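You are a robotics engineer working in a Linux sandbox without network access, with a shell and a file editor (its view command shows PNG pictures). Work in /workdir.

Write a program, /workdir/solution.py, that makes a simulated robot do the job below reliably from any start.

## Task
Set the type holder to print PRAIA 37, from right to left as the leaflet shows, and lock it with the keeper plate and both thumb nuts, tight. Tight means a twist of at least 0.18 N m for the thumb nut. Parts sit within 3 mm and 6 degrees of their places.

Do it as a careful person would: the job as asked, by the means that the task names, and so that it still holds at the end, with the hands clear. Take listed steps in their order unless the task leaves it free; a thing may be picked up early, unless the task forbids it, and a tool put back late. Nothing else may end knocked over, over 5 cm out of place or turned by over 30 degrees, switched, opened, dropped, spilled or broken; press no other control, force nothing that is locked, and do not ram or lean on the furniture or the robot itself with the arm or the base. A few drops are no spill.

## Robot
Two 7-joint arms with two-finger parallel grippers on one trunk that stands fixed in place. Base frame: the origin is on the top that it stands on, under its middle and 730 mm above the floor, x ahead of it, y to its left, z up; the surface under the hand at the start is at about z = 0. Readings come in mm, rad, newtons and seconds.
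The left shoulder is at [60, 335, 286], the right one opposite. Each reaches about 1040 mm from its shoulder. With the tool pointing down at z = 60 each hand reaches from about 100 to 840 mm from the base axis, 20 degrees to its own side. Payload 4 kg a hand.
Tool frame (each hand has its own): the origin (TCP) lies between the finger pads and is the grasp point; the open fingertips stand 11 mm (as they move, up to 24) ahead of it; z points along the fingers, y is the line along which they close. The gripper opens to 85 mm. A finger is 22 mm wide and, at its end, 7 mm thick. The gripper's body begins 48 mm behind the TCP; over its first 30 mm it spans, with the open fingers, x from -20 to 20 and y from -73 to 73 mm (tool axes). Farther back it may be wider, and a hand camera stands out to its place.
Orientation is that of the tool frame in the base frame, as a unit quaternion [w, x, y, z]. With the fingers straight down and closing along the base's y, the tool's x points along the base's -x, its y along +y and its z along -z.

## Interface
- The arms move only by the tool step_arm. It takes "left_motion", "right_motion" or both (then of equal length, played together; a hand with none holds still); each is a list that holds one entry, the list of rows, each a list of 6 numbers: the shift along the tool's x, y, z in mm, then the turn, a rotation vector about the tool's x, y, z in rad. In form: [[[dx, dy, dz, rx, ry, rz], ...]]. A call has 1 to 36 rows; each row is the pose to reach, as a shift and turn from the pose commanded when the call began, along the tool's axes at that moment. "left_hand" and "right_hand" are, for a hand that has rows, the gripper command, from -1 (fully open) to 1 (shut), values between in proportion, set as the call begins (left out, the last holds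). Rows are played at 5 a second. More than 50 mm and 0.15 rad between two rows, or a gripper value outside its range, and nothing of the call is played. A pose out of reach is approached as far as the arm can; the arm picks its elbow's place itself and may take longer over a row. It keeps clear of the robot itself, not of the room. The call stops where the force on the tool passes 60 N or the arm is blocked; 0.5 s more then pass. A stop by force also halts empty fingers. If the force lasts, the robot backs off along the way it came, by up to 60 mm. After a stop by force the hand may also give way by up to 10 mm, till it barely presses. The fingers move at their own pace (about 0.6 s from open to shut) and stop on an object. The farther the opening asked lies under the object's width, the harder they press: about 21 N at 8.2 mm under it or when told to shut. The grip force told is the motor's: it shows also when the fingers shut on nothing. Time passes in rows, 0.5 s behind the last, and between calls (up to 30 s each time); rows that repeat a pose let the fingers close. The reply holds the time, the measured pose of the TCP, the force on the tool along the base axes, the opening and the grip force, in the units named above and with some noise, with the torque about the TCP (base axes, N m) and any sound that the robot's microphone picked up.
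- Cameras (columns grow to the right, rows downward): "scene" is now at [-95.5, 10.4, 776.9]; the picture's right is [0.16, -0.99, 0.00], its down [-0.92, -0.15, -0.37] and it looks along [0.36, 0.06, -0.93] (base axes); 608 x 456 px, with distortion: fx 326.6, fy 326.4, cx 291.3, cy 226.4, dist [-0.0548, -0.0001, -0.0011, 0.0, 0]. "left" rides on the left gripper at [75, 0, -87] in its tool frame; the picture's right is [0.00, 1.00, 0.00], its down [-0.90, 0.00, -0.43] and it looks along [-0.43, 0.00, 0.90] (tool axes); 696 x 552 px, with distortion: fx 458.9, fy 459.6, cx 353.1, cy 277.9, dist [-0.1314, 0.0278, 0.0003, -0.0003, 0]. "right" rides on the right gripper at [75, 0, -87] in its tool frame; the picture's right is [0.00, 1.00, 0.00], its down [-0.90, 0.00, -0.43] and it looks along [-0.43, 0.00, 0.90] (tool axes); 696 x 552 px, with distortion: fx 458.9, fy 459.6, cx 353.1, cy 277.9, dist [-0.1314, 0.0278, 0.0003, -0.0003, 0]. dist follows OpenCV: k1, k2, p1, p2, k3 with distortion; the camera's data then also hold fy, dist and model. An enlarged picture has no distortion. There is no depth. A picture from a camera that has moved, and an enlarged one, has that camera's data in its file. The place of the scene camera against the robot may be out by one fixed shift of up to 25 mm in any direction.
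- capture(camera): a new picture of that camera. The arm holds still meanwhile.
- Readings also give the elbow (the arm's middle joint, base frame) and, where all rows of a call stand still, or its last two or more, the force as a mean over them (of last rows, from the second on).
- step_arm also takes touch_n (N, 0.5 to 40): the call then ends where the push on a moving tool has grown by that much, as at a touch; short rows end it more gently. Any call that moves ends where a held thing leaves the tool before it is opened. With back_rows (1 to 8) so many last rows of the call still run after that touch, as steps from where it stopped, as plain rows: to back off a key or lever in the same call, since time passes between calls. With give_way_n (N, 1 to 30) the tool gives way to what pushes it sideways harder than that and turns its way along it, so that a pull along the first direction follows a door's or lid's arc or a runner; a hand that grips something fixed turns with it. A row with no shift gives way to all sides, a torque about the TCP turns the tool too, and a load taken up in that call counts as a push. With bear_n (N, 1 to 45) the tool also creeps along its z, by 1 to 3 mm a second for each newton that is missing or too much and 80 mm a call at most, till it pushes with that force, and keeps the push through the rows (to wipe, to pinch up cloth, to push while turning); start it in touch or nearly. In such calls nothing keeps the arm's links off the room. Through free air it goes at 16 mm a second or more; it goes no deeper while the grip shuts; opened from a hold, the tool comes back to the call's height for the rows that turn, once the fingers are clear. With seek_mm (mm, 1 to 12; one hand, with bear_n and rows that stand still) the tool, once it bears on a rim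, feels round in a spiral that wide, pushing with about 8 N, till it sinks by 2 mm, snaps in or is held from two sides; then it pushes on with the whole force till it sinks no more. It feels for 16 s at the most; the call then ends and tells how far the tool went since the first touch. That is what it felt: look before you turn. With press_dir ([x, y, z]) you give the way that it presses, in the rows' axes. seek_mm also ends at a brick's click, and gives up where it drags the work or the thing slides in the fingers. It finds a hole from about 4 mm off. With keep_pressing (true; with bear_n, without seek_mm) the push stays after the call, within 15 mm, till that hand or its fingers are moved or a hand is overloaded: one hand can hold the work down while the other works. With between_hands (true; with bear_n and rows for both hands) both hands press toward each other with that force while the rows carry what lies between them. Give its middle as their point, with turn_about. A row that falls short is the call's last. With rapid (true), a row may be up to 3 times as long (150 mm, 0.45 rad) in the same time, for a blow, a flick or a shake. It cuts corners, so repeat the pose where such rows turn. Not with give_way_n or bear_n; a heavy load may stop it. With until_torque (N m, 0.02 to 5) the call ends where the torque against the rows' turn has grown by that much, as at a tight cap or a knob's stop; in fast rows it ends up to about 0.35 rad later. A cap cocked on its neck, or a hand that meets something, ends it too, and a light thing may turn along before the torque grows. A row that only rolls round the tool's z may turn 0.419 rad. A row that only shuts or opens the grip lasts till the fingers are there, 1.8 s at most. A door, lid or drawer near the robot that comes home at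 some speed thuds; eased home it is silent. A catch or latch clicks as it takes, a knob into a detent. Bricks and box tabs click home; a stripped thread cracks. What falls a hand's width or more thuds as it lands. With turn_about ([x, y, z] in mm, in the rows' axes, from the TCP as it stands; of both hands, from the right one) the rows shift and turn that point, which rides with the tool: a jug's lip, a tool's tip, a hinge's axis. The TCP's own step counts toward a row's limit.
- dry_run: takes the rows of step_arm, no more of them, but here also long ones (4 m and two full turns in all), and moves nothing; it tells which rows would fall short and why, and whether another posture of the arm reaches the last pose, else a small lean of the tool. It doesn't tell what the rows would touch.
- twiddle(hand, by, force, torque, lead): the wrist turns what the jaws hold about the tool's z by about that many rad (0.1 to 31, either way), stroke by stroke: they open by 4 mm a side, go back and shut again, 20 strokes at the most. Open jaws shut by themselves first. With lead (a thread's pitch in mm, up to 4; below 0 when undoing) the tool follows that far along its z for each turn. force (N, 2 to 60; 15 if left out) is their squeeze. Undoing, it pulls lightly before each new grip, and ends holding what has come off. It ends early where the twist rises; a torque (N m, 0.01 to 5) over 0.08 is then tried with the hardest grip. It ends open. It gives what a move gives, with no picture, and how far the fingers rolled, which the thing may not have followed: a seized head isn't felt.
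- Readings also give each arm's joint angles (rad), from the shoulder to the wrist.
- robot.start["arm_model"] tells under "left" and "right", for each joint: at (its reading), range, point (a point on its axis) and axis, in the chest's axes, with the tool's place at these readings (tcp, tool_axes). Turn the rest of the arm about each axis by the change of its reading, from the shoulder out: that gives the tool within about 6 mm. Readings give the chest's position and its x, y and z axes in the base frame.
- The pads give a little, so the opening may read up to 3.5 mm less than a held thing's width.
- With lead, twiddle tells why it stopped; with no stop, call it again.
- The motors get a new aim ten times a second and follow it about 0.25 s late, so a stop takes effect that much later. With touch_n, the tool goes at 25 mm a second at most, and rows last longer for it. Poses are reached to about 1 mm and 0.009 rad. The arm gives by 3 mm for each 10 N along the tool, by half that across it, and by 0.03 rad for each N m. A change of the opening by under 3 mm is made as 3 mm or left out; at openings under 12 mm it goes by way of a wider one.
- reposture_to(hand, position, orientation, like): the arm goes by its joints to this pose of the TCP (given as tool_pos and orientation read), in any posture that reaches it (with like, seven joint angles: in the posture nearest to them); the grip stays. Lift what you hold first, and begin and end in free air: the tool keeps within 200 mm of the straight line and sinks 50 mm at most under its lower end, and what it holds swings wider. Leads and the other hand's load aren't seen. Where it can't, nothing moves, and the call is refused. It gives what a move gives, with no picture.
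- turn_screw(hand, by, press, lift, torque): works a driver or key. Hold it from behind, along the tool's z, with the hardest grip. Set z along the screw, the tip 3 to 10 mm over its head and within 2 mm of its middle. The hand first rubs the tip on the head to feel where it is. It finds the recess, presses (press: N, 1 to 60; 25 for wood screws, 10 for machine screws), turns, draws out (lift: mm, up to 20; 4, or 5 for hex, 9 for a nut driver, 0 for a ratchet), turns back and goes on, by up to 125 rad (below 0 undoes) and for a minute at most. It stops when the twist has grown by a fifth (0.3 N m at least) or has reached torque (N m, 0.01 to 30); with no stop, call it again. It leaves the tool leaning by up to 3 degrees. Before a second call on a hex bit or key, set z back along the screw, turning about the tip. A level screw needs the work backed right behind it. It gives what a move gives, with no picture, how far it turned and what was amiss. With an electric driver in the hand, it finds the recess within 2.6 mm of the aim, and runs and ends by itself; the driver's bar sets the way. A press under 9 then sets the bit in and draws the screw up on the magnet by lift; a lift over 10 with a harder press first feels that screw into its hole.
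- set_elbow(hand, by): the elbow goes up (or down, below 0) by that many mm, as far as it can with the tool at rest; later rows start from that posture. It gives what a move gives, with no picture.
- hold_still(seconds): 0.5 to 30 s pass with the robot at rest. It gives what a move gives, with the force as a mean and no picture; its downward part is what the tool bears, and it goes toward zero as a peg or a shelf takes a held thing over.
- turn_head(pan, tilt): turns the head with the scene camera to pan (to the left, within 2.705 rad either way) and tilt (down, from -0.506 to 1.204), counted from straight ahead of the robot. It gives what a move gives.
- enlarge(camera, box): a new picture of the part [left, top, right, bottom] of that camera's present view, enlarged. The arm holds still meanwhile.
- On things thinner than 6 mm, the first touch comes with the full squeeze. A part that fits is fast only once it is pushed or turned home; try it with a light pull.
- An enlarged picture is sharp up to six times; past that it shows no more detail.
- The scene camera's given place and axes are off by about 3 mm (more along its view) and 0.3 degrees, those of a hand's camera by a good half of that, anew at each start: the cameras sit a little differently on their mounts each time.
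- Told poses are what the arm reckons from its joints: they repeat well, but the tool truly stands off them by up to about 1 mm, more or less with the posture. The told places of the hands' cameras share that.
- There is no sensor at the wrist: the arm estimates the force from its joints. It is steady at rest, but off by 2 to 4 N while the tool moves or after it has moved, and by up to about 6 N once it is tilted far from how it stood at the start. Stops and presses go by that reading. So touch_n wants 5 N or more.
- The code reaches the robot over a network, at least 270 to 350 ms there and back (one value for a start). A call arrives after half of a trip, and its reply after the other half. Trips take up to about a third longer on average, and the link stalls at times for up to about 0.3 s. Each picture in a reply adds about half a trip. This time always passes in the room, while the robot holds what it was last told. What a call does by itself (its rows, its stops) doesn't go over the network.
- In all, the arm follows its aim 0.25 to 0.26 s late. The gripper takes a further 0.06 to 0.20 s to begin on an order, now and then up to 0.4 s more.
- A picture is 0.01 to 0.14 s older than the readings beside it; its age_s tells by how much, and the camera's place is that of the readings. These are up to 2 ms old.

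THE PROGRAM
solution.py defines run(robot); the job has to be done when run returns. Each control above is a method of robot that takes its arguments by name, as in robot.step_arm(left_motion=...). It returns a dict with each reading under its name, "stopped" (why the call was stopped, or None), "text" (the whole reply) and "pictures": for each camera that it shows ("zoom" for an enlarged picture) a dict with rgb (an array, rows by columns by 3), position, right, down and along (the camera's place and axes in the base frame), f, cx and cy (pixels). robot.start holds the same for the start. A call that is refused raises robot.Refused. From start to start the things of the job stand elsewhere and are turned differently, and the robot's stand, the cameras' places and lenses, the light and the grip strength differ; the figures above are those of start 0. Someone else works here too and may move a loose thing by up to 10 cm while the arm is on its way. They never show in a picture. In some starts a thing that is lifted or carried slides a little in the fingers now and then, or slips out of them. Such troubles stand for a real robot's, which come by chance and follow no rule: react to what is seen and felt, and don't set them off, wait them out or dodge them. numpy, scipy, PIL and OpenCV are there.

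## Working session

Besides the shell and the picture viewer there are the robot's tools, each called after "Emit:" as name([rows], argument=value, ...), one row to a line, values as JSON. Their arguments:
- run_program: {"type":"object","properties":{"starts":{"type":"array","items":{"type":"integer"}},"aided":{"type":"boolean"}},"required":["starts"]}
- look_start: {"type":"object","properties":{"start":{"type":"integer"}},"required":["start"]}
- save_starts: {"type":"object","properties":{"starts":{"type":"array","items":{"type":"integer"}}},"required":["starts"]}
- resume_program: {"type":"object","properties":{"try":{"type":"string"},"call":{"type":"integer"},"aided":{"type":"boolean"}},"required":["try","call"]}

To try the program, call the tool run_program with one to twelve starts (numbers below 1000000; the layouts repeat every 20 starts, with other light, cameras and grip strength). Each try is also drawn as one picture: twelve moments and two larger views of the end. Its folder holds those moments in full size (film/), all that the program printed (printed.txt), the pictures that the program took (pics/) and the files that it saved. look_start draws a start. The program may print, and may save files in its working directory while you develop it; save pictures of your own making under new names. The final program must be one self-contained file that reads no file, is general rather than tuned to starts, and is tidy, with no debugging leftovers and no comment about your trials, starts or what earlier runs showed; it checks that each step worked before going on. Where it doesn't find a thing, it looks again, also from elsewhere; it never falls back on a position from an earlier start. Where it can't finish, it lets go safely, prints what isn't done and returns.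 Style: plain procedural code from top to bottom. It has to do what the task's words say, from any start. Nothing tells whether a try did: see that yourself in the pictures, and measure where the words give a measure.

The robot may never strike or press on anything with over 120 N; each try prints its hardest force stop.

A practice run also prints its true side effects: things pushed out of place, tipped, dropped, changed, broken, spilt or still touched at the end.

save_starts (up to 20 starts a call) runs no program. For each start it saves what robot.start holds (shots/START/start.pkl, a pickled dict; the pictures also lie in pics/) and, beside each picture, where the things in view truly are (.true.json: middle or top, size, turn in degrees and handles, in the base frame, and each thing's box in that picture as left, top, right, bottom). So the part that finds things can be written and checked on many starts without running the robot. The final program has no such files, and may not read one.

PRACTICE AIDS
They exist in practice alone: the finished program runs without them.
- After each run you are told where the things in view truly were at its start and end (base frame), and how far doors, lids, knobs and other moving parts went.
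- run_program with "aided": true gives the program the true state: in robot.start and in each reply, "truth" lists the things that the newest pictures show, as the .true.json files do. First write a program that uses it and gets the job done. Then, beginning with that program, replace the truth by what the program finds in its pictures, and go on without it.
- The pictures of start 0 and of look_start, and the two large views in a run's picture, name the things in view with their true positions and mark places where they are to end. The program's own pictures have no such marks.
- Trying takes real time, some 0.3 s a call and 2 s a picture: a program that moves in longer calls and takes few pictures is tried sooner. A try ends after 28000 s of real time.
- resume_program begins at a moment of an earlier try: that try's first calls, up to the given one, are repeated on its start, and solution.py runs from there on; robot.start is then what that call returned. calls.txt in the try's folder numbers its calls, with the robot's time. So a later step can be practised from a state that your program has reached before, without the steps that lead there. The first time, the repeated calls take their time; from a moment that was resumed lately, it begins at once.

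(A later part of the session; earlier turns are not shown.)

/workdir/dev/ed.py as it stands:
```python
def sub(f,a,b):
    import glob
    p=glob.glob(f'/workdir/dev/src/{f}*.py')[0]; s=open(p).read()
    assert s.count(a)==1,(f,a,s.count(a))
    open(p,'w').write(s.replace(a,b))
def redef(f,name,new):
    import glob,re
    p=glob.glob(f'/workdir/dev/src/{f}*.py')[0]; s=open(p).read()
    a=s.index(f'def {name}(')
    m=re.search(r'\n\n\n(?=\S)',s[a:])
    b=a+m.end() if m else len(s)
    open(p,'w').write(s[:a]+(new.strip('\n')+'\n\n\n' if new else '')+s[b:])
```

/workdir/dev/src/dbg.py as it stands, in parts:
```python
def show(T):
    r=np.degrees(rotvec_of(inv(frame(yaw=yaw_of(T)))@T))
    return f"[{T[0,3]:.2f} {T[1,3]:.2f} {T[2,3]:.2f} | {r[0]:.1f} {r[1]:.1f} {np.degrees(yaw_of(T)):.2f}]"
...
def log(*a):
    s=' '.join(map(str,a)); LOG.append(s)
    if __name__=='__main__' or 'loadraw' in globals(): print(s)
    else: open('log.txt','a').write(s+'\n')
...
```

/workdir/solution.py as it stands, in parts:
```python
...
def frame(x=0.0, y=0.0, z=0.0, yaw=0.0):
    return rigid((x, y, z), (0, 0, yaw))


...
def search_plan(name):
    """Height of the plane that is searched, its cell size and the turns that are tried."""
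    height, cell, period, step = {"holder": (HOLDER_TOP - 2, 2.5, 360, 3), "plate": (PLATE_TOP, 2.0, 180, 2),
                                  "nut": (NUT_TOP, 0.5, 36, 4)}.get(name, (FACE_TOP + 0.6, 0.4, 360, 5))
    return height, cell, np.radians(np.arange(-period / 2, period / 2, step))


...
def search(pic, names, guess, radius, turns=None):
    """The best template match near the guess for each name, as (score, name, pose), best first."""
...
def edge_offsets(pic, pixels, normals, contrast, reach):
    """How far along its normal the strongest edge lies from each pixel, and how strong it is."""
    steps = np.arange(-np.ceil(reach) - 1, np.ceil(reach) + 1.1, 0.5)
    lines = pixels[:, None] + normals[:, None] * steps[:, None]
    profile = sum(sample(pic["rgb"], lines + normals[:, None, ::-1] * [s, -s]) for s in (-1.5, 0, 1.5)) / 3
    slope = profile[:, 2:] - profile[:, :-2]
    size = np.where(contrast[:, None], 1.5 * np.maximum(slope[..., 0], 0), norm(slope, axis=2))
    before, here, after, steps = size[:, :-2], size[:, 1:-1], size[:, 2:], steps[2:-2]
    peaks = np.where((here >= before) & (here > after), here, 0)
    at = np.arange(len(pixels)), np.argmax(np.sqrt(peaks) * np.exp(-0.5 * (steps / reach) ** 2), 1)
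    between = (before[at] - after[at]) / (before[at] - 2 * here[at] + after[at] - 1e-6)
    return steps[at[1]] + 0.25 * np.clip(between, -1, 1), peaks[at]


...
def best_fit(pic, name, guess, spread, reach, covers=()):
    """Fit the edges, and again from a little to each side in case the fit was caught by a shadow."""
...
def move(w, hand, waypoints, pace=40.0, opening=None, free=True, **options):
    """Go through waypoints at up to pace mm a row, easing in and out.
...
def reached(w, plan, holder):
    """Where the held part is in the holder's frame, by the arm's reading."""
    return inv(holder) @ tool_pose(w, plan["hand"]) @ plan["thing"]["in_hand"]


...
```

```bash
cd /workdir && sed -n 1280,1680p solution.py
```

```text
        if spot is not None:
            return {**plan, "place": None, "spot": spot, "end": spot @ plan["hold"]}
    return None


def plan_pick(w, step):
    """How to pick up a loose part for a step: for its place if that can be done, else for a free spot.

    A fallen part comes before its like, as it may lie in the way.
    """
    things = [thing for thing in w["things"] if thing["name"] == step["name"] and thing["state"] == "loose"]
    fallen = (plan_move(w, thing, step) for thing in things if not stands_on_table(thing["pose"]))
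    direct = filter(None, (plan_direct(w, thing, thing["pose"], step, obstacles(w, thing)) for thing in things))
    awkward = (plan_move(w, thing, step) for thing in things if stands_on_table(thing["pose"]))
    return next(filter(None, chain(fallen, sorted(direct, key=lambda plan: plan["cost"]), awkward)), None)


def look_at(w, hand, thing, radius=12, turns=None):
    """Measure a standing part with the hand camera; None if it isn't where it was thought to be."""
    name, pic = thing["name"], capture(w, hand)
    if name != "plate":
        pic = enlarge(w, pic, apply(thing["pose"], 16 * UP), radius + 16)
    return measure(pic, name, thing["pose"], radius, STANDING, turns, set_covers(w, thing))


def holding(w, plan):
    return w["now"][plan["hand"] + "_opening"] > 4


def approach(plan):
    """From where the hand goes down to a part."""
    thing = plan["thing"]
    return viewpoint(thing["name"], plan["tool"]) if stands_on_table(thing["pose"]) else frame(z=55) @ plan["tool"]


def reachable(w, plan):
    """Ask the arm whether it can go to the part and on to where the part is to go."""
    hand = plan["hand"]
    take_turn(w, hand)
    there = route(w, hand, approach(plan))[1::2] + [plan["tool"]]
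    onward = [frame(z=40) @ from_polar(hand, values)
              for values in np.linspace(polar(hand, plan["tool"]), polar(hand, plan["end"]), 12)]
    for waypoints, penalty in ((there, 12), (there + onward + [plan["end"]], 5)):
        if not can_reach(w, hand, waypoints):
            w["failures"].append((hand, waypoints[-1], penalty))
            return False
    return True


def choose_plan(w, step):
    """The best plan that the arm can carry out, or None."""
    for _ in range(ATTEMPTS):
        plan = plan_pick(w, step)
        if plan is None or reachable(w, plan):
            return plan
    return None


def pick(w, plan):
    """Look at a standing part from close by, grip the part and lift it; true if it is in the fingers."""
    hand, thing = plan["hand"], plan["thing"]
    name, pose = thing["name"], thing["pose"]
    standing = stands_on_table(pose)
    if not travel(w, hand, approach(plan), 85 if name == "plate" else plan["opening"]):
        pose = None
    elif standing:
        pose = look_at(w, hand, thing)
        if pose is None:
            w["doubted"].append(thing)
    if standing and pose is not None:
        turned = abs(wrap(yaw_of(pose) - yaw_of(thing["pose"]))) > 0.35
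        pose = thing["pose"] = frame(*pose[:2, 3], max(pose[2, 3], 0), yaw_of(pose))
        if turned:
            return False
    if pose is not None:
        tool = pose @ plan["hold"]
        dip = apply(pose, points_of(name))[:, 2].max() - apply(tool, finger_points(plan["opening"]))[:, 2].min()
        if (move(w, hand, [frame(z=45) @ tool, frame(z=dip + 8) @ tool], 15, plan["opening"], touch_n=12)
                and move(w, hand, [tool], 5, touch_n=8)):
            set_jaws(w, hand, 0)
            if abs(w["now"][hand + "_opening"] - plan["width"]) < 3.5:
                thing.update(state="held", in_hand=inv(tool_pose(w, hand)) @ pose)
                thing["in_hand"][1, 3] = inv(plan["hold"])[1, 3]
                rise(w, hand, 30)
                return True
            set_jaws(w, hand, plan["opening"])
        rise(w, hand, 45)
    w["failures"].append((hand, plan["tool"], 5))
    w["mapped"] = False
    return False


def check_hold(w, plan, pic):
    """Measure how the part sits in the fingers; false if it is gone or can't be made out."""
    thing = plan["thing"]
    name, guess = thing["name"], pic["tool"] @ thing["in_hand"]
    if name != "plate":
        pic = enlarge(w, pic, apply(guess, 16 * UP), 24)
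    pose = measure(pic, name, guess, 6, IN_FINGERS, SMALL_TURNS)
    if pose is None:
        return False
    thing["in_hand"] = inv(pic["tool"]) @ pose
    return True


def let_go(w, plan, state):
    """Open the fingers and draw back to where the part can be looked at."""
    hand, thing = plan["hand"], plan["thing"]
    thing.update(state=state, pose=tool_pose(w, hand) @ thing["in_hand"])
    set_jaws(w, hand, plan["opening"])
    tool = w["aim"][hand]
    move(w, hand, [frame(z=30) @ tool, viewpoint(thing["name"], tool)], 15, plan["opening"])


def put_down(w, plan):
    """Lay the held part on the plan's spot, or else back where it was; where it has been lost, note that."""
    hand, thing = plan["hand"], plan["thing"]
    tool = plan["spot"] @ inv(thing["in_hand"])
    if plan["place"] is not None:
        rise(w, hand, 30)
    if thing["state"] == "held" and holding(w, plan):
        arrived = travel(w, hand, frame(z=30) @ tool) and move(w, hand, [frame(z=8) @ tool], 5, touch_n=8)
        if holding(w, plan) and not arrived:
            rise(w, hand, 20)
            travel(w, hand, frame(z=30) @ plan["tool"])
        if holding(w, plan):
            lowest = apply(w["aim"][hand] @ thing["in_hand"], points_of(thing["name"]))[:, 2].min()
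            move(w, hand, [frame(z=-lowest - 1.5) @ w["aim"][hand]], 2, free=False, touch_n=7)
            move(w, hand, [frame(z=0.7) @ w["aim"][hand]], 2, free=False)
            kept = holding(w, plan)
            let_go(w, plan, "loose")
            if max(lean_of(tool), lean_of(plan["tool"])) > LEANING:
                park(w, hand)
            if arrived and kept and stands_on_table(plan["spot"]):
                thing["pose"] = plan["spot"]
                return
    if thing["state"] == "held":
        thing["pose"] = tool_pose(w, hand) @ thing["in_hand"]
    thing["state"] = "loose"
    w["mapped"] = False


# ---------------------------------------------------------------------------------------------
# Setting the parts
# ---------------------------------------------------------------------------------------------

@cache
def list_steps():
    """The parts in the leaflet's order, each with the grips that take it to its place in the holder."""
    steps = []
    for text, left, right in POCKETS:
        for k, name in enumerate(text):
            right -= WIDTHS[name]
            place = frame(right + WIDTHS[name] / 2, 0, POCKET_FLOOR)
            steps.append({"name": name, "grips": setting_grips(name, place, beside=k > 0), "slack": right - left})
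    steps.append({"name": "plate", "grips": setting_grips("plate", frame(z=HOLDER_TOP))})
    for x in (STUD_X, -STUD_X):
        steps.append({"name": "nut", "grips": setting_grips("nut", frame(x, 0, HOLDER_TOP + PLATE_TOP))})
    return steps


def all_covers(w, plan, pic, but):
    """The boxes of the parts in the holder and of the one in the fingers."""
    thing = plan["thing"]
    return set_covers(w, but) + [(pic["tool"] @ thing["in_hand"], (np.array(low) - 2, np.array(high) + 2))
                                 for low, high in boxes_of(thing["name"])]


def bring_over(w, plan, lookout, hover):
    """Carry the part to hover over the holder, measuring the holder on the way and then the part.

    Gives the holder's pose, or None if the part was lost or the holder isn't where it was.
    """
    hand, thing, mark = plan["hand"], plan["thing"], landmark(w)
    to_holder = inv(mark["pose"]) @ w["holder"]["pose"]
    if not (holding(w, plan) and travel(w, hand, w["holder"]["pose"] @ lookout @ inv(thing["in_hand"]))):
        return None
    pic = capture(w, hand)
    seen = measure(pic, mark["name"], mark["pose"], 15, STANDING, SMALL_TURNS, all_covers(w, plan, pic, mark))
    if seen is None:
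        w["mapped"] = False
        return None
    shift_holder(w, seen @ to_holder)
    if not (move(w, hand, [seen @ to_holder @ hover @ inv(thing["in_hand"])], 20) and holding(w, plan)):
        return None
    pic = capture(w, hand)
    if not check_hold(w, plan, pic):
        return None
    closer, share = best_fit(pic, mark["name"], seen, JUST_SEEN, 1.0, all_covers(w, plan, pic, mark))
    return between(seen, closer, 0.5 if share > 0.6 else 0) @ to_holder


def guide(w, plan, holder, places, pace, **options):
    """Move the held part through poses given in the holder's frame."""
    hold = inv(plan["thing"]["in_hand"])
    done = move(w, plan["hand"], [holder @ place @ hold for place in places], pace, **options)
    return done


def reached(w, plan, holder):
    """Where the held part is in the holder's frame, by the arm's reading."""
    return inv(holder) @ tool_pose(w, plan["hand"]) @ plan["thing"]["in_hand"]


def ease_down(w, plan, holder, target, wiggles, press=0.0):
    """Lower the held part to the target, and so far beyond as to feel it seat; wiggle it if it is caught."""
    for size in (0.8, 1.4, 2.2, None):
        guide(w, plan, holder, [frame(z=-press) @ target], 1.5, free=False, touch_n=7)
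        height = (reached(w, plan, holder) - target)[2, 3]
        if height < 1.5 or size is None or not holding(w, plan):
            break
        pressed = frame(z=max(height - 2, 0)) @ target
        guide(w, plan, holder, [pressed @ frame(*size * np.array(v)) for v in wiggles] + [pressed], 0.8, free=False)
    return holding(w, plan) and abs(height) < 1.5


def camera_side(plan):
    """Toward which end of the holder the hand camera stands when the part is set."""
    return np.sign((plan["place"] @ plan["hold"])[0, 0])


def in_place(pose, place):
    error = inv(place) @ pose
    return norm(error[:2, 3]) < 2.2 and abs(error[2, 3]) < 1.5 and norm(rotvec_of(error)) < 0.06


def verify(w, plan, holder):
    """Look whether the part that was let go sits in its place."""
    thing = plan["thing"]
    thing["pose"] = holder @ plan["place"]
    pose = look_at(w, plan["hand"], thing, 5, SMALL_TURNS)
    thing["pose"] = w["holder"]["pose"] @ plan["place"]
    return pose is not None and in_place(pose, holder @ plan["place"])


def set_slug(w, plan, slack):
    """Lower a slug into the pocket, which has that much room to spare, and slide it up to the right."""
    place = plan["place"]
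    aside = frame(x=-6) @ place
    lookout = frame(x=30 * camera_side(plan) - place[0, 3], z=42) @ place
    holder = bring_over(w, plan, lookout, frame(z=32) @ aside)
    if holder is None:
        return False
    rim = HOLDER_TOP - POCKET_FLOOR
    entry = frame(x=-min(slack / 2, 2.0)) @ place
    way_down = [frame(z=29) @ aside, frame(z=rim + 3) @ aside, frame(z=rim + 2) @ entry]
    if not (guide(w, plan, holder, way_down, 5, touch_n=8)
            and ease_down(w, plan, holder, frame(z=0.3) @ entry, [(0, 1), (-0.5, -1), (0.5, 0)])):
        return False
    if slack > 4:
        guide(w, plan, holder, [frame(x=0.5, z=0.2) @ place], 1.0, free=False)
    let_go(w, plan, "set")
    return verify(w, plan, holder)


def set_plate(w, plan):
    place = plan["place"]
    holder = bring_over(w, plan, frame(30 * camera_side(plan), -50, 42) @ place, frame(z=32) @ place)
    wiggles = [(0, 1), (1, 0), (0, -1), (-1, 0), (0, 0, 0, 0.012), (0, 0, 0, -0.012)]
    if not (holder is not None
            and guide(w, plan, holder, [frame(z=STUD_TOP - HOLDER_TOP + 2.5) @ place], 3, touch_n=8)
            and ease_down(w, plan, holder, place, wiggles)):
        return False
    let_go(w, plan, "set")
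    return verify(w, plan, holder)


def nut_height(w, hand, seat, guess):
    """How high a nut on its stud stands over its seat, or None if it isn't seen there."""
    pic = enlarge(w, capture(w, hand), apply(seat, (guess + 12) * UP), 24)
    fits = [fit_edges(pic, "nut", seat @ frame(z=height, yaw=turn), ON_STUD, 1.5)
            for height in {guess, 1, 3, 5} for turn in (-0.21, 0, 0.21)]
    pose, share = max(fits, key=lambda fit: fit[1])
    return (pose - seat)[2, 3] if share > 0.6 and apart(pose, seat) < 2 else None


def spin(w, plan, turn, twist):
    """Turn the nut between the fingers; gives how far it should have sunk and whether it resisted."""
    hand, now = plan["hand"], w["now"]
    if not command(w, "twiddle", hand=hand, by=float(turn), force=20, torque=twist, lead=float(np.sign(turn) * PITCH)):
        return 0.0, False
    w["aim"][hand] = tool_pose(w, hand)
    sunk, resisted = now.pop("fingers rolled", 0) / (2 * np.pi) * PITCH, "torque asked for" in str(now["stopped"])
    if now[hand + "_opening"] < plan["opening"] - 3:
        set_jaws(w, hand, plan["opening"])
    return sunk, resisted


def tighten(w, plan, seat, height):
    """Run a nut down its thread from a height; true once it sits on the plate and has taken the full twist."""
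    hand, twist = plan["hand"], FIRM_TWIST
    for _ in range(10):
        turn = max(height, 0) / PITCH * 2 * np.pi + 3
        last = turn < 19
        sunk, resisted = spin(w, plan, turn, twist) if last else spin(w, plan, 15, RUNNING_TWIST)
        if last and not resisted and height < 0.8:
            twist = LEAST_TWIST
        guess = max(height - sunk, 0)
        if resisted and guess > 3:
            spin(w, plan, -8, FIRM_TWIST)
        height = nut_height(w, hand, seat, guess)
        if height is None:
            rise(w, hand, 30)
            height = nut_height(w, hand, seat, guess)
        if height is None:
            return False
        if last and resisted and height < 1.2:
            return True
        nut = frame(*seat[:3, 3] + height * UP, yaw_of(w["aim"][hand] @ inv(plan["hold"])))
        move(w, hand, [nut @ plan["hold"]], 4)
    return False


def set_nut(w, plan):
    place = plan["place"]
    back = frame(*-25 * (place @ plan["hold"])[:2, 0], 30)
    holder = bring_over(w, plan, back @ place, frame(z=24) @ place)
    if not (holder is not None
            and guide(w, plan, holder, [frame(z=STUD_TOP + 2.5 - place[2, 3]) @ place], 3, touch_n=8)
            and ease_down(w, plan, holder, frame(z=THREAD) @ place, [(0, 1), (1, 0), (0, -1), (-1, 0)], 3)):
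        return False
    tight = tighten(w, plan, holder @ place, THREAD)
    let_go(w, plan, "set")
    plan["thing"]["pose"] = w["holder"]["pose"] @ place
    return tight


def finish_nut(w, thing, step):
    """Take hold again of a nut that was found on its stud, and tighten it."""
    seat = frame(*thing["pose"][:2, 3], HOLDER_TOP + PLATE_TOP)
    plans = [{**choice, "hand": hand, "thing": thing, "end": seat @ choice["hold"]}
             for hand, choice in product(sorted(w["calibrated"]), step["grips"])]
    plan = min(plans, key=lambda plan: setting_cost(w, plan))
    hand, height = plan["hand"], max((thing["pose"] - seat)[2, 3], 0)
    thing["in_hand"] = inv(plan["hold"])
    w["failures"].append((hand, plan["end"], 2))
    tight = False
    if travel(w, hand, frame(z=height + 45) @ plan["end"], plan["opening"]):
        tight = move(w, hand, [frame(z=height) @ plan["end"]], 5, touch_n=8) and tighten(w, plan, seat, height)
        let_go(w, plan, "set" if tight else "on stud")
    w["mapped"] = False
    return tight


def set_part(w, plan, step):
    if step["name"] == "plate":
        return set_plate(w, plan)
    if step["name"] == "nut":
        return set_nut(w, plan)
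    return set_slug(w, plan, step["slack"])


def carry_out(w, plan, step):
    """Pick a part up and set it, or put it down where the plan says; true if it is then in its place."""
    if not pick(w, plan):
        return False
    if plan["place"] is not None:
        if set_part(w, plan, step):
            return True
        w["failures"].append((plan["hand"], plan["end"], 0.5))
    put_down(w, plan)
    return False


def install(w, step):
    """Get one part into its place, looking again and trying again where something goes amiss."""
    fruitless = 0
    for _ in range(ATTEMPTS):
        if not w["mapped"]:
            w["mapped"] = take_stock(w, max(fruitless - 1, 0))
        on_stud = [thing for thing in w["things"] if thing["state"] == "on stud" and step["name"] == "nut"]
        plan = choose_plan(w, step) if w["mapped"] and not on_stud else None
        if on_stud:
            if finish_nut(w, on_stud[0], step):
                return True
        elif plan is None:
            fruitless, w["mapped"] = fruitless + 1, False
            if fruitless > len(HEAD_POSES):
                break
        elif plan["hand"] not in w["calibrated"]:
            w["mapped"] = calibrate(w, plan["hand"])
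        elif carry_out(w, plan, step):
            return True
    return False


def run(robot):
    w = {"robot": robot, "now": dict(robot.start), "holder": {"name": "holder", "pose": frame(), "state": "set"},
         "things": [], "clutter": np.empty((0, 3)), "failures": [], "doubted": [], "traces": [], "mapped": False,
         "working": set(SIDES), "calibrated": set(), "mounts": {hand: [] for hand in SIDES},
         "correction": {camera: np.eye(4) for camera in ("scene", *SIDES)}}
    w["aim"] = {hand: tool_pose(w, hand) for hand in SIDES}
    steps = list_steps()
    while steps and install(w, steps[0]):
        steps = steps[1:]
    for hand in SIDES:
        park(w, hand)
    if steps:
        print("Not done. Still to be set:", ", ".join(step["name"] for step in steps))
```

```bash
cd /workdir && cat dev/build.sh && grep -n "done = move" -B4 -A5 dev/src/7_job.py && grep -n "for start, reach in starts" -B8 -A4 dev/src/2_vision.py && tail -c 400 solution.py | cat -A | tail -5
```

```text
cd /workdir/dev
if [ "$1" = final ]; then cat src/[1-9]*.py | grep -v '#DBG' > ../solution.py; else cat src/[1-9]*.py src/dbg.py $1 > ../solution.py; fi
python3 -c "import runpy;runpy.run_path('/workdir/solution.py')"
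51-
52-def guide(w, plan, holder, places, pace, **options):
53-    """Move the held part through poses given in the holder's frame."""
54-    hold = inv(plan["thing"]["in_hand"])
55:    done = move(w, plan["hand"], [holder @ place @ hold for place in places], pace, **options)
56-    log(f"      part at {show(reached(w, plan, holder))} for {show(places[-1])}")  #DBG
57-    return done
58-
59-
60-def reached(w, plan, holder):
334-def measure(pic, name, guess, radius, spread, turns=None, covers=()):
335-    """The pose of a part that lies within radius of the guess, or None where it isn't there."""
336-    rivals = tuple(GLYPHS) if name in GLYPHS and turns is None else (name,)
337-    _, found, match = search(pic, rivals, guess, radius, turns)[0]
338-    reach = 2 * search_plan(name)[1]
339-    starts = [(guess, 1.5), (guess, reach), (match, reach)]
340-    if found != name:
341-        starts.append((guess @ frame(yaw=np.pi), 1.5))
342:    fits = [best_fit(pic, name, start, spread, reach, covers) for start, reach in starts]
343-    pose, share = max(fits, key=lambda fit: fit[1])
344-    log(f"   measure {name}: {found} score {_:.2f} share {share:.2f} {show(pose)} from guess {show(inv(guess) @ pose)}")  #DBG
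345-    enough = 0.85 if found != name else 0.75 if name == "plate" else 0.6
346-    return nearest_twin(name, pose, guess) if share > enough else None
        park(w, hand)$
    if steps:$
        print("Not done. Still to be set:", ", ".join(step["name"] for step in steps))$
$
$
```

```bash
cd /workdir && cat > /tmp/unused.py <<'E'
import ast,sys,re,builtins
src=open('/workdir/solution.py').read()
t=ast.parse(src)
loads={}
for n in ast.walk(t):
    if isinstance(n,ast.Name) and isinstance(n.ctx,ast.Load): loads[n.id]=loads.get(n.id,0)+1
top=set()
for n in t.body:
    if isinstance(n,ast.FunctionDef): top.add(n.name)
    elif isinstance(n,(ast.Import,ast.ImportFrom)):
        for a in n.names: top.add(a.asname or a.name)
    elif isinstance(n,ast.Assign):
        for m in ast.walk(n):
            if isinstance(m,ast.Name) and isinstance(m.ctx,ast.Store): top.add(m.id)
print('unused top',[x for x in top if x not in loads])
for f in t.body:
    if isinstance(f,ast.FunctionDef):
        st={m.id for m in ast.walk(f) if isinstance(m,ast.Name) and isinstance(m.ctx,ast.Store)}|{a.arg for a in ast.walk(f) if isinstance(a,ast.arg)}|{m.name for m in ast.walk(f) if isinstance(m,ast.FunctionDef) and m is not f}
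        ld={m.id for m in ast.walk(f) if isinstance(m,ast.Name) and isinstance(m.ctx,ast.Load)}
        u=[x for x in st-ld if x!='_']
        if u: print(f.name,'unused',u)
        und=[x for x in ld-st-top if not hasattr(builtins,x)]
        if und: print(f.name,'undefined',und)
        sh=[x for x in st&top]
        if sh: print(f.name,'shadows',sh)
print([ (i+1,l) for i,l in enumerate(src.split('\n')) if re.search(r'print|DBG|open\(|imwrite|truth|trial|start ?\d',l)])
print('triple blanks',len(re.findall(r'\n\n\n\n',src)),'trailing ws',len(re.findall(r' \n',src)))
E
python3 /tmp/unused.py
```

```text
unused top ['run']
edge_offsets shadows ['between']
[(823, '    footprint = seen(other & (pic["rgb"][..., 1] < GLARE - 10), 0).astype(np.uint8)'), (824, '    footprint |= cv2.dilate(cv2.erode(footprint, disc(3)), disc(14)) & seen(hidden & ~table, 0)'), (825, '    breadth = 2 * cell * cv2.dilate(cv2.distanceTransform(footprint, cv2.DIST_L2, 3), disc(8))'), (826, '    tallest = footprint * np.interp(breadth, (0, 50, 75), (0, 50, 170))'), (1678, '        print("Not done. Still to be set:", ", ".join(step["name"] for step in steps))')]
triple blanks 0 trailing ws 0
```

```bash
cd /workdir && python3 - <<'E'
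import sys
sys.path.insert(0,'/workdir/dev')
from ed import *
sub('7_','''    done = move(w, plan["hand"], [holder @ place @ hold for place in places], pace, **options)
    log(f"      part at {show(reached(w, plan, holder))} for {show(places[-1])}")  #DBG
    return done
''','''    done = move(w, plan["hand"], [holder @ place @ hold for place in places], pace, **options)  #DBG
    log(f"      part at {show(reached(w, plan, holder))} for {show(places[-1])}")  #DBG
    return done  #DBG
    return move(w, plan["hand"], [holder @ place @ hold for place in places], pace, **options)
''')
sub('2_','''    reach = 2 * search_plan(name)[1]
    starts = [(guess, 1.5), (guess, reach), (match, reach)]
    if found != name:
        starts.append((guess @ frame(yaw=np.pi), 1.5))
    fits = [best_fit(pic, name, start, spread, reach, covers) for start, reach in starts]
''','''    wide = 2 * search_plan(name)[1]
    seeds = [(guess, 1.5), (guess, wide), (match, wide)]
    if found != name:
        seeds.append((guess @ frame(yaw=np.pi), 1.5))
    fits = [best_fit(pic, name, seed, spread, reach, covers) for seed, reach in seeds]
''')
sub('2_','''    between = (before[at] - after[at]) / (before[at] - 2 * here[at] + after[at] - 1e-6)
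    return steps[at[1]] + 0.25 * np.clip(between, -1, 1), peaks[at]
''','''    fraction = (before[at] - after[at]) / (before[at] - 2 * here[at] + after[at] - 1e-6)
    return steps[at[1]] + 0.25 * np.clip(fraction, -1, 1), peaks[at]
''')
E
sed -i "s#| grep -v '\#DBG' > ../solution.py; else#| grep -v '\#DBG' | python3 -c 'import sys; print(sys.stdin.read().rstrip())' > ../solution.py; else#" dev/build.sh && cat dev/build.sh && bash dev/build.sh final && python3 /tmp/unused.py | cut -c1-200 && tail -c 120 solution.py | cat -A && awk 'length>120' solution.py | wc -l && md5sum solution.py
```

```text
cd /workdir/dev
if [ "$1" = final ]; then cat src/[1-9]*.py | grep -v '#DBG' | python3 -c 'import sys; print(sys.stdin.read().rstrip())' > ../solution.py; else cat src/[1-9]*.py src/dbg.py $1 > ../solution.py; fi
python3 -c "import runpy;runpy.run_path('/workdir/solution.py')"
unused top ['run']
[(823, '    footprint = seen(other & (pic["rgb"][..., 1] < GLARE - 10), 0).astype(np.uint8)'), (824, '    footprint |= cv2.dilate(cv2.erode(footprint, disc(3)), disc(14)) & seen(hidden & ~table, 0)'),
triple blanks 0 trailing ws 0
     park(w, hand)$
    if steps:$
        print("Not done. Still to be set:", ", ".join(step["name"] for step in steps))$
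0
62ba8b04e4371e1d1882bb59150c94db  solution.py
```

Emit:
run_program(starts=[220,221,222,223,224,225,226,227,228,229])

```text
start 220: the program ran to its end; ended at 995 s after 378 calls; force stops 0; side effects: none; picture: runs/030_start220/film.png
truly, at the start (base frame, mm): type holder middle [431.0, 2.0, 23.0], turned -87.0 degrees; letter p slug middle [170.0, 152.0, 12.0], turned -177.0 degrees; letter r slug middle [301.0, -128.0, 12.0], turned 174.0 degrees; letter a slug middle [296.0, -185.0, 12.0], turned 140.0 degrees; letter i slug middle [188.0, -228.0, 12.0], turned 156.0 degrees; letter a slug middle [152.0, 269.0, 12.0], turned -125.0 degrees; figure three slug middle [320.0, 243.0, 12.0], turned 1.0 degrees; figure seven slug middle [272.0, 237.0, 12.0], turned 172.0 degrees; keeper plate middle [194.0, 21.0, 4.0], turned -158.0 degrees; thumb nut middle [442.0, -166.0, 8.0], turned 79.0 degrees; thumb nut middle [369.0, -243.0, 8.0], turned -50.0 degrees; heel tip middle [360.0, -418.0, 135.0], turned -90.0 degrees; heel lift middle [360.0, -418.0, 126.0], turned -90.0 degrees; heel leaflet middle [629.0, -248.0, 133.0], turned -90.0 degrees; heel trim middle [360.0, -418.0, 118.0], turned -90.0 degrees; cracked heel block middle [360.0, -418.0, 101.0], turned -90.0 degrees
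truly, at the end (base frame, mm): type holder middle [431.0, 2.0, 23.0], turned -87.0 degrees; letter p slug middle [388.0, -54.0, 26.0], turned -87.0 degrees; letter r slug middle [387.0, -38.0, 26.0], turned -87.0 degrees; letter a slug middle [387.0, -21.0, 26.0], turned -87.0 degrees; letter i slug middle [386.0, -6.0, 26.0], turned 93.0 degrees; letter a slug middle [385.0, 10.0, 26.0], turned -87.0 degrees; figure three slug middle [383.0, 37.0, 26.0], turned -87.0 degrees; figure seven slug middle [383.0, 52.0, 26.0], turned -87.0 degrees; keeper plate middle [386.0, -1.0, 26.0], turned -87.0 degrees; thumb nut middle [390.0, -85.0, 38.0], turned 78.0 degrees; thumb nut middle [381.0, 83.0, 38.0], turned -32.0 degrees; scrap tray middle [320.0, -745.0, 15.0], turned -90.0 degrees; lasted sandal middle [360.0, -508.0, 74.0], turned -90.0 degrees; heeling cradle middle [360.0, -505.0, 48.0], turned -90.0 degrees; heel tip middle [360.0, -418.0, 135.0], turned -90.0 degrees; heel lift middle [360.0, -418.0, 126.0], turned -90.0 degrees

start 221: the program ran to its end; ended at 958 s after 342 calls; force stops 0; side effects: none; picture: runs/030_start221/film.png
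truly, at the start (base frame, mm): type holder middle [420.0, 12.0, 23.0], turned -89.0 degrees; letter p slug middle [294.0, 46.0, 12.0], turned -93.0 degrees; letter r slug middle [472.0, -250.0, 12.0], turned 130.0 degrees; letter a slug middle [441.0, 209.0, 12.0], turned 102.0 degrees; letter i slug middle [196.0, 52.0, 12.0], turned 13.0 degrees; letter a slug middle [266.0, 308.0, 12.0], turned -41.0 degrees; figure three slug middle [286.0, 210.0, 12.0], turned 154.0 degrees; figure seven slug middle [206.0, -260.0, 12.0], turned 154.0 degrees; keeper plate middle [271.0, -98.0, 4.0], turned -80.0 degrees; thumb nut middle [455.0, -147.0, 8.0], turned -13.0 degrees; thumb nut middle [355.0, -148.0, 8.0], turned 170.0 degrees; heel leaflet middle [629.0, -248.0, 133.0], turned -90.0 degrees; heel tip middle [360.0, -417.0, 135.0], turned -90.0 degrees; heel lift middle [360.0, -417.0, 126.0], turned -90.0 degrees; heel trim middle [360.0, -417.0, 118.0], turned -90.0 degrees; cracked heel block middle [360.0, -418.0, 101.0], turned -90.0 degrees
truly, at the end (base frame, mm): type holder middle [420.0, 12.0, 23.0], turned -89.0 degrees; letter p slug middle [376.0, -42.0, 26.0], turned -89.0 degrees; letter r slug middle [376.0, -26.0, 26.0], turned -89.0 degrees; letter a slug middle [375.0, -9.0, 26.0], turned -89.0 degrees; letter i slug middle [375.0, 6.0, 26.0], turned -89.0 degrees; letter a slug middle [374.0, 22.0, 26.0], turned -89.0 degrees; figure three slug middle [374.0, 49.0, 26.0], turned -89.0 degrees; figure seven slug middle [374.0, 64.0, 26.0], turned -88.0 degrees; keeper plate middle [375.0, 11.0, 26.0], turned -89.0 degrees; thumb nut middle [377.0, -73.0, 38.0], turned -27.0 degrees; thumb nut middle [373.0, 95.0, 38.0], turned 139.0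 degrees; scrap tray middle [320.0, -745.0, 15.0], turned -90.0 degrees; lasted sandal middle [360.0, -508.0, 74.0], turned -90.0 degrees; heeling cradle middle [360.0, -505.0, 48.0], turned -90.0 degrees; heel tip middle [360.0, -417.0, 135.0], turned -90.0 degrees; heel lift middle [360.0, -417.0, 126.0], turned -90.0 degrees

start 222: the program ran to its end; ended at 846 s after 275 calls; force stops 0; side effects: none; picture: runs/030_start222/film.png
truly, at the start (base frame, mm): type holder middle [323.0, -2.0, 23.0], turned 5.0 degrees; letter p slug middle [299.0, 171.0, 12.0], turned 94.0 degrees; letter r slug middle [321.0, -136.0, 12.0], turned 106.0 degrees; letter a slug middle [207.0, 128.0, 12.0], turned 91.0 degrees; letter i slug middle [248.0, -220.0, 12.0], turned 165.0 degrees; letter a slug middle [262.0, 135.0, 12.0], turned 85.0 degrees; figure three slug middle [359.0, 244.0, 12.0], turned 73.0 degrees; figure seven slug middle [385.0, -167.0, 12.0], turned 149.0 degrees; keeper plate middle [126.0, -166.0, 4.0], turned 93.0 degrees; thumb nut middle [304.0, -190.0, 8.0], turned -5.0 degrees; thumb nut middle [438.0, -288.0, 8.0], turned -83.0 degrees; heel leaflet middle [579.0, -298.0, 133.0], turned -90.0 degrees; heel tip middle [310.0, -467.0, 135.0], turned -90.0 degrees; heel lift middle [310.0, -468.0, 126.0], turned -90.0 degrees; heel trim middle [310.0, -468.0, 118.0], turned -90.0 degrees; foil die leaflet middle [554.0, 170.0, 133.0], turned -89.0 degrees
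truly, at the end (base frame, mm): type holder middle [323.0, -2.0, 23.0], turned 5.0 degrees; letter p slug middle [380.0, -43.0, 26.0], turned 5.0 degrees; letter r slug middle [365.0, -45.0, 26.0], turned 5.0 degrees; letter a slug middle [316.0, -49.0, 26.0], turned 5.0 degrees; letter i slug middle [332.0, -48.0, 26.0], turned -175.0 degrees; letter a slug middle [347.0, -46.0, 26.0], turned 5.0 degrees; figure three slug middle [290.0, -51.0, 26.0], turned 5.0 degrees; figure seven slug middle [274.0, -52.0, 26.0], turned 5.0 degrees; keeper plate middle [327.0, -48.0, 26.0], turned -175.0 degrees; thumb nut middle [411.0, -41.0, 38.0], turned -8.0 degrees; thumb nut middle [244.0, -55.0, 38.0], turned -79.0 degrees; lasted sandal middle [310.0, -558.0, 74.0], turned -90.0 degrees; scrap tray middle [270.0, -795.0, 15.0], turned -90.0 degrees; heel tip middle [310.0, -467.0, 135.0], turned -90.0 degrees; heel lift middle [310.0, -468.0, 126.0], turned -90.0 degrees; heel trim middle [310.0, -468.0, 118.0], turned -90.0 degrees

start 223: the program ran to its end; ended at 942 s after 336 calls; force stops 0; side effects: none; picture: runs/030_start223/film.png
truly, at the start (base frame, mm): type holder middle [422.0, 17.0, 23.0], turned -99.0 degrees; letter p slug middle [223.0, 184.0, 12.0], turned 96.0 degrees; letter r slug middle [242.0, -315.0, 12.0], turned 58.0 degrees; letter a slug middle [127.0, 101.0, 12.0], turned 36.0 degrees; letter i slug middle [278.0, -137.0, 12.0], turned -162.0 degrees; letter a slug middle [195.0, -70.0, 12.0], turned 174.0 degrees; figure three slug middle [226.0, -147.0, 12.0], turned -128.0 degrees; figure seven slug middle [255.0, -229.0, 12.0], turned -169.0 degrees; keeper plate middle [275.0, -3.0, 4.0], turned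 -90.0 degrees; thumb nut middle [391.0, -229.0, 8.0], turned 90.0 degrees; thumb nut middle [457.0, -232.0, 8.0], turned -94.0 degrees; heel tip middle [360.0, -418.0, 135.0], turned -90.0 degrees; heel lift middle [360.0, -418.0, 126.0], turned -90.0 degrees; heel trim middle [360.0, -418.0, 118.0], turned -90.0 degrees; cracked heel block middle [360.0, -418.0, 101.0], turned -90.0 degrees; lasted sandal middle [360.0, -508.0, 74.0], turned -90.0 degrees
truly, at the end (base frame, mm): type holder middle [422.0, 17.0, 23.0], turned -99.0 degrees; letter p slug middle [369.0, -29.0, 26.0], turned -99.0 degrees; letter r slug middle [372.0, -13.0, 26.0], turned -99.0 degrees; letter a slug middle [379.0, 35.0, 26.0], turned -99.0 degrees; letter i slug middle [377.0, 19.0, 26.0], turned 81.0 degrees; letter a slug middle [374.0, 4.0, 26.0], turned -99.0 degrees; figure three slug middle [384.0, 61.0, 26.0], turned -99.0 degrees; figure seven slug middle [386.0, 76.0, 26.0], turned -99.0 degrees; keeper plate middle [378.0, 23.0, 26.0], turned -99.0 degrees; thumb nut middle [364.0, -59.0, 38.0], turned 28.0 degrees; thumb nut middle [391.0, 107.0, 38.0], turned -154.0 degrees; scrap tray middle [320.0, -745.0, 15.0], turned -90.0 degrees; lasted sandal middle [360.0, -508.0, 74.0], turned -90.0 degrees; heeling cradle middle [360.0, -505.0, 48.0], turned -90.0 degrees; heel tip middle [360.0, -418.0, 135.0], turned -90.0 degrees; heel lift middle [360.0, -418.0, 126.0], turned -90.0 degrees

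start 224: the program ran to its end; ended at 902 s after 321 calls; force stops 0; side effects: none; picture: runs/030_start224/film.png
truly, at the start (base frame, mm): type holder middle [341.0, 42.0, 23.0], turned -90.0 degrees; letter p slug middle [201.0, 153.0, 12.0], turned 22.0 degrees; letter r slug middle [392.0, -119.0, 12.0], turned 154.0 degrees; letter a slug middle [139.0, 103.0, 12.0], turned -12.0 degrees; letter i slug middle [189.0, -155.0, 12.0], turned 75.0 degrees; letter a slug middle [185.0, 282.0, 12.0], turned 148.0 degrees; figure three slug middle [274.0, 181.0, 12.0], turned 164.0 degrees; figure seven slug middle [237.0, -189.0, 12.0], turned 137.0 degrees; keeper plate middle [217.0, 21.0, 4.0], turned -88.0 degrees; thumb nut middle [304.0, -102.0, 8.0], turned 143.0 degrees; thumb nut middle [359.0, -196.0, 8.0], turned 137.0 degrees; heel leaflet middle [579.0, -198.0, 133.0], turned -90.0 degrees; heel tip middle [310.0, -367.0, 135.0], turned -90.0 degrees; heel lift middle [310.0, -367.0, 126.0], turned -90.0 degrees; heel trim middle [310.0, -367.0, 118.0], turned -90.0 degrees; cracked heel block middle [310.0, -368.0, 101.0], turned -90.0 degrees
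truly, at the end (base frame, mm): type holder middle [341.0, 42.0, 23.0], turned -90.0 degrees; letter p slug middle [296.0, -11.0, 26.0], turned -90.0 degrees; letter r slug middle [296.0, 4.0, 26.0], turned -90.0 degrees; letter a slug middle [296.0, 53.0, 26.0], turned -90.0 degrees; letter i slug middle [296.0, 37.0, 26.0], turned 90.0 degrees; letter a slug middle [296.0, 22.0, 26.0], turned -90.0 degrees; figure three slug middle [296.0, 79.0, 26.0], turned -90.0 degrees; figure seven slug middle [296.0, 95.0, 26.0], turned -90.0 degrees; keeper plate middle [296.0, 42.0, 26.0], turned -90.0 degrees; thumb nut middle [295.0, -42.0, 38.0], turned 147.0 degrees; thumb nut middle [296.0, 126.0, 38.0], turned 111.0 degrees; scrap tray middle [270.0, -695.0, 15.0], turned -90.0 degrees; lasted sandal middle [310.0, -458.0, 74.0], turned -90.0 degrees; heeling cradle middle [310.0, -455.0, 48.0], turned -90.0 degrees; heel tip middle [310.0, -367.0, 135.0], turned -90.0 degrees; heel lift middle [310.0, -367.0, 126.0], turned -90.0 degrees

start 225: the program ran to its end; ended at 787 s after 276 calls; force stops 0; side effects: none; picture: runs/030_start225/film.png
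truly, at the start (base frame, mm): type holder middle [421.0, 97.0, 23.0], turned -90.0 degrees; letter p slug middle [252.0, 43.0, 12.0], turned -90.0 degrees; letter r slug middle [331.0, -56.0, 12.0], turned 85.0 degrees; letter a slug middle [324.0, 406.0, 12.0], turned -77.0 degrees; letter i slug middle [453.0, -80.0, 12.0], turned 56.0 degrees; letter a slug middle [174.0, 86.0, 12.0], turned 130.0 degrees; figure three slug middle [277.0, -6.0, 12.0], turned 17.0 degrees; figure seven slug middle [222.0, 6.0, 12.0], turned -90.0 degrees; keeper plate middle [200.0, 235.0, 4.0], turned 72.0 degrees; thumb nut middle [386.0, -54.0, 8.0], turned -176.0 degrees; thumb nut middle [313.0, -140.0, 8.0], turned -121.0 degrees; heel tip middle [360.0, -317.0, 135.0], turned -90.0 degrees; heel lift middle [360.0, -317.0, 126.0], turned -90.0 degrees; heel trim middle [360.0, -317.0, 118.0], turned -90.0 degrees; cracked heel block middle [360.0, -318.0, 101.0], turned -90.0 degrees; heel leaflet middle [629.0, -148.0, 133.0], turned -90.0 degrees
truly, at the end (base frame, mm): type holder middle [421.0, 97.0, 23.0], turned -90.0 degrees; letter p slug middle [375.0, 44.0, 26.0], turned -90.0 degrees; letter r slug middle [375.0, 60.0, 26.0], turned -90.0 degrees; letter a slug middle [375.0, 77.0, 26.0], turned -90.0 degrees; letter i slug middle [375.0, 92.0, 26.0], turned 90.0 degrees; letter a slug middle [375.0, 108.0, 26.0], turned -90.0 degrees; figure three slug middle [375.0, 134.0, 26.0], turned -90.0 degrees; figure seven slug middle [375.0, 150.0, 26.0], turned -90.0 degrees; keeper plate middle [376.0, 97.0, 26.0], turned 90.0 degrees; thumb nut middle [375.0, 13.0, 38.0], turned -142.0 degrees; thumb nut middle [375.0, 181.0, 38.0], turned -139.0 degrees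; scrap tray middle [320.0, -645.0, 15.0], turned -90.0 degrees; lasted sandal middle [360.0, -408.0, 74.0], turned -90.0 degrees

start 226: the program ran to its end; ended at 1099 s after 417 calls; force stops 0; side effects: none; picture: runs/030_start226/film.png
truly, at the start (base frame, mm): type holder middle [371.0, 47.0, 23.0], turned -90.0 degrees; letter p slug middle [161.0, 233.0, 12.0], turned -45.0 degrees; letter r slug middle [245.0, 195.0, 12.0], turned 32.0 degrees; letter a slug middle [200.0, 12.0, 12.0], turned 157.0 degrees; letter i slug middle [56.0, -68.0, 12.0], turned -35.0 degrees; letter a slug middle [255.0, -16.0, 12.0], turned 122.0 degrees; figure three slug middle [179.0, 318.0, 12.0], turned 102.0 degrees; figure seven slug middle [233.0, -186.0, 12.0], turned -148.0 degrees; keeper plate middle [135.0, 109.0, 4.0], turned -165.0 degrees; thumb nut middle [349.0, -112.0, 8.0], turned -167.0 degrees; thumb nut middle [405.0, -159.0, 8.0], turned -29.0 degrees; foil die leaflet middle [574.0, 273.0, 133.0], turned -91.0 degrees; figure four slug middle [350.0, 215.0, 12.0], turned -90.0 degrees; letter l slug middle [290.0, -145.0, 12.0], turned -90.0 degrees; heel leaflet middle [579.0, -198.0, 133.0], turned -90.0 degrees; heel tip middle [310.0, -367.0, 135.0], turned -90.0 degrees
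truly, at the end (base frame, mm): type holder middle [371.0, 47.0, 23.0], turned -90.0 degrees; letter p slug middle [325.0, -6.0, 26.0], turned -90.0 degrees; letter r slug middle [325.0, 9.0, 26.0], turned -90.0 degrees; letter a slug middle [325.0, 27.0, 26.0], turned -90.0 degrees; letter i slug middle [325.0, 42.0, 26.0], turned -90.0 degrees; letter a slug middle [325.0, 58.0, 26.0], turned -90.0 degrees; figure three slug middle [325.0, 84.0, 26.0], turned -90.0 degrees; figure seven slug middle [325.0, 100.0, 26.0], turned -90.0 degrees; keeper plate middle [325.0, 46.0, 26.0], turned -90.0 degrees; thumb nut middle [325.0, 131.0, 38.0], turned -174.0 degrees; thumb nut middle [325.0, -37.0, 38.0], turned -106.0 degrees; scrap tray middle [270.0, -695.0, 15.0], turned -90.0 degrees; lasted sandal middle [310.0, -458.0, 74.0], turned -90.0 degrees; heeling cradle middle [310.0, -455.0, 48.0], turned -90.0 degrees; heel tip middle [310.0, -367.0, 135.0], turned -90.0 degrees; heel lift middle [310.0, -368.0, 126.0], turned -90.0 degrees

start 227: the program ran to its end; ended at 1515 s after 611 calls; force stops 0; side effects: none; picture: runs/030_start227/film.png
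truly, at the start (base frame, mm): type holder middle [301.0, -48.0, 23.0], turned -84.0 degrees; letter p slug middle [91.0, -70.0, 12.0], turned 142.0 degrees; letter r slug middle [278.0, -311.0, 12.0], turned 85.0 degrees; letter a slug middle [247.0, 216.0, 12.0], turned 69.0 degrees; letter i slug middle [152.0, -229.0, 12.0], turned 13.0 degrees; letter a slug middle [373.0, 127.0, 12.0], turned -6.0 degrees; figure three slug middle [156.0, 64.0, 12.0], turned 135.0 degrees; figure seven slug middle [110.0, 55.0, 12.0], turned 177.0 degrees; keeper plate middle [161.0, -83.0, 4.0], turned 83.0 degrees; thumb nut middle [294.0, -209.0, 8.0], turned -162.0 degrees; thumb nut middle [361.0, -266.0, 8.0], turned -133.0 degrees; heel tip middle [260.0, -467.0, 135.0], turned -90.0 degrees; heel lift middle [260.0, -467.0, 126.0], turned -90.0 degrees; heel trim middle [260.0, -467.0, 118.0], turned -90.0 degrees; lasted sandal middle [260.0, -558.0, 74.0], turned -90.0 degrees; cracked heel block middle [260.0, -468.0, 101.0], turned -90.0 degrees
truly, at the end (base frame, mm): type holder middle [300.0, -48.0, 23.0], turned -84.0 degrees; letter p slug middle [260.0, -106.0, 26.0], turned -84.0 degrees; letter r slug middle [258.0, -90.0, 26.0], turned -84.0 degrees; letter a slug middle [254.0, -42.0, 26.0], turned -85.0 degrees; letter i slug middle [255.0, -58.0, 26.0], turned -84.0 degrees; letter a slug middle [257.0, -73.0, 26.0], turned -84.0 degrees; figure three slug middle [251.0, -16.0, 26.0], turned -84.0 degrees; figure seven slug middle [250.0, -1.0, 26.0], turned -84.0 degrees; keeper plate middle [254.0, -53.0, 26.0], turned 96.0 degrees; thumb nut middle [263.0, -137.0, 38.0], turned -180.0 degrees; thumb nut middle [246.0, 31.0, 38.0], turned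 -170.0 degrees; lasted sandal middle [260.0, -558.0, 74.0], turned -90.0 degrees; scrap tray middle [220.0, -795.0, 15.0], turned -90.0 degrees; heel tip middle [260.0, -467.0, 135.0], turned -90.0 degrees; heel lift middle [260.0, -467.0, 126.0], turned -90.0 degrees; heel trim middle [260.0, -467.0, 118.0], turned -90.0 degrees

start 228: the program ran to its end; ended at 949 s after 329 calls; force stops 0; side effects: none; picture: runs/030_start228/film.png
truly, at the start (base frame, mm): type holder middle [343.0, -55.0, 23.0], turned 91.0 degrees; letter p slug middle [177.0, 129.0, 12.0], turned -149.0 degrees; letter r slug middle [451.0, -162.0, 12.0], turned 168.0 degrees; letter a slug middle [142.0, -126.0, 12.0], turned -134.0 degrees; letter i slug middle [364.0, -321.0, 12.0], turned -156.0 degrees; letter a slug middle [249.0, 111.0, 12.0], turned -49.0 degrees; figure three slug middle [132.0, -73.0, 12.0], turned -34.0 degrees; figure seven slug middle [191.0, -315.0, 12.0], turned 174.0 degrees; keeper plate middle [210.0, -89.0, 4.0], turned -88.0 degrees; thumb nut middle [340.0, -217.0, 8.0], turned -68.0 degrees; thumb nut middle [417.0, -232.0, 8.0], turned -9.0 degrees; heel tip middle [310.0, -467.0, 135.0], turned -90.0 degrees; heel lift middle [310.0, -467.0, 126.0], turned -90.0 degrees; heel trim middle [310.0, -467.0, 118.0], turned -90.0 degrees; cracked heel block middle [310.0, -468.0, 101.0], turned -90.0 degrees; lasted sandal middle [310.0, -558.0, 74.0], turned -90.0 degrees
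truly, at the end (base frame, mm): type holder middle [343.0, -55.0, 23.0], turned 91.0 degrees; letter p slug middle [388.0, -1.0, 26.0], turned 91.0 degrees; letter r slug middle [388.0, -16.0, 26.0], turned 91.0 degrees; letter a slug middle [389.0, -64.0, 26.0], turned 91.0 degrees; letter i slug middle [389.0, -49.0, 26.0], turned -89.0 degrees; letter a slug middle [388.0, -34.0, 26.0], turned 91.0 degrees; figure three slug middle [389.0, -91.0, 26.0], turned 91.0 degrees; figure seven slug middle [390.0, -106.0, 26.0], turned 91.0 degrees; keeper plate middle [389.0, -53.0, 26.0], turned -89.0 degrees; thumb nut middle [387.0, 30.0, 38.0], turned -62.0 degrees; thumb nut middle [390.0, -138.0, 38.0], turned -25.0 degrees; lasted sandal middle [310.0, -558.0, 74.0], turned -90.0 degrees; scrap tray middle [270.0, -795.0, 15.0], turned -90.0 degrees; heel tip middle [310.0, -467.0, 135.0], turned -90.0 degrees; heel lift middle [310.0, -467.0, 126.0], turned -90.0 degrees; heel trim middle [310.0, -467.0, 118.0], turned -90.0 degrees

start 229: the program ran to its end; ended at 881 s after 308 calls; force stops 0; side effects: none; picture: runs/030_start229/film.png
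truly, at the start (base frame, mm): type holder middle [427.0, 110.0, 23.0], turned -93.0 degrees; letter p slug middle [466.0, 268.0, 12.0], turned 71.0 degrees; letter r slug middle [284.0, -76.0, 12.0], turned -108.0 degrees; letter a slug middle [177.0, 233.0, 12.0], turned -141.0 degrees; letter i slug middle [267.0, -19.0, 12.0], turned -44.0 degrees; letter a slug middle [301.0, 252.0, 12.0], turned 48.0 degrees; figure three slug middle [225.0, 401.0, 12.0], turned -128.0 degrees; figure seven slug middle [408.0, -84.0, 12.0], turned -161.0 degrees; keeper plate middle [225.0, 76.0, 4.0], turned -15.0 degrees; thumb nut middle [410.0, -35.0, 8.0], turned 176.0 degrees; thumb nut middle [455.0, -135.0, 8.0], turned 116.0 degrees; heel tip middle [360.0, -318.0, 135.0], turned -90.0 degrees; heel leaflet middle [629.0, -148.0, 133.0], turned -90.0 degrees; heel lift middle [360.0, -318.0, 126.0], turned -90.0 degrees; heel trim middle [360.0, -318.0, 118.0], turned -90.0 degrees; cracked heel block middle [360.0, -318.0, 101.0], turned -90.0 degrees
truly, at the end (base frame, mm): type holder middle [427.0, 110.0, 23.0], turned -93.0 degrees; letter p slug middle [379.0, 59.0, 26.0], turned -93.0 degrees; letter r slug middle [379.0, 75.0, 26.0], turned -93.0 degrees; letter a slug middle [380.0, 92.0, 26.0], turned -93.0 degrees; letter i slug middle [381.0, 107.0, 26.0], turned -93.0 degrees; letter a slug middle [382.0, 123.0, 26.0], turned -94.0 degrees; figure three slug middle [383.0, 149.0, 26.0], turned -93.0 degrees; figure seven slug middle [384.0, 165.0, 26.0], turned -93.0 degrees; keeper plate middle [381.0, 112.0, 26.0], turned 87.0 degrees; thumb nut middle [386.0, 196.0, 38.0], turned 178.0 degrees; thumb nut middle [377.0, 28.0, 38.0], turned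 145.0 degrees; scrap tray middle [320.0, -645.0, 15.0], turned -90.0 degrees; lasted sandal middle [360.0, -408.0, 74.0], turned -90.0 degrees
```

```bash
cd /workdir/runs && for d in 030_*; do echo "== $d: printed: $(cat $d/printed.txt | head -5 | cut -c1-200)"; done; ls 030_start227; head -12 030_start227/calls.txt | cut -c1-260; grep -i twiddle 030_start227/calls.txt | cut -c1-300
```

```text
== 030_start220: printed: 
== 030_start221: printed: 
== 030_start222: printed: 
== 030_start223: printed: 
== 030_start224: printed: 
== 030_start225: printed: 
== 030_start226: printed: 
== 030_start227: printed: 
== 030_start228: printed: 
== 030_start229: printed: 
calls.txt
film
film.png
pics
printed.txt
solution.py
1 7.4 s step_arm
2 12.3 s reposture_to
3 16.8 s step_arm
4 18.8 s reposture_to
5 20.2 s turn_head
6 20.6 s capture
7 22.5 s enlarge
8 23.9 s enlarge
9 24.6 s enlarge
10 25.2 s enlarge
11 26.3 s enlarge
12 27.0 s enlarge
558 1112.9 s twiddle
562 1181.8 s twiddle
566 1228.2 s twiddle
570 1263.9 s twiddle
592 1359.9 s twiddle
596 1422.9 s twiddle
600 1481.0 s twiddle
604 1499.5 s twiddle
```

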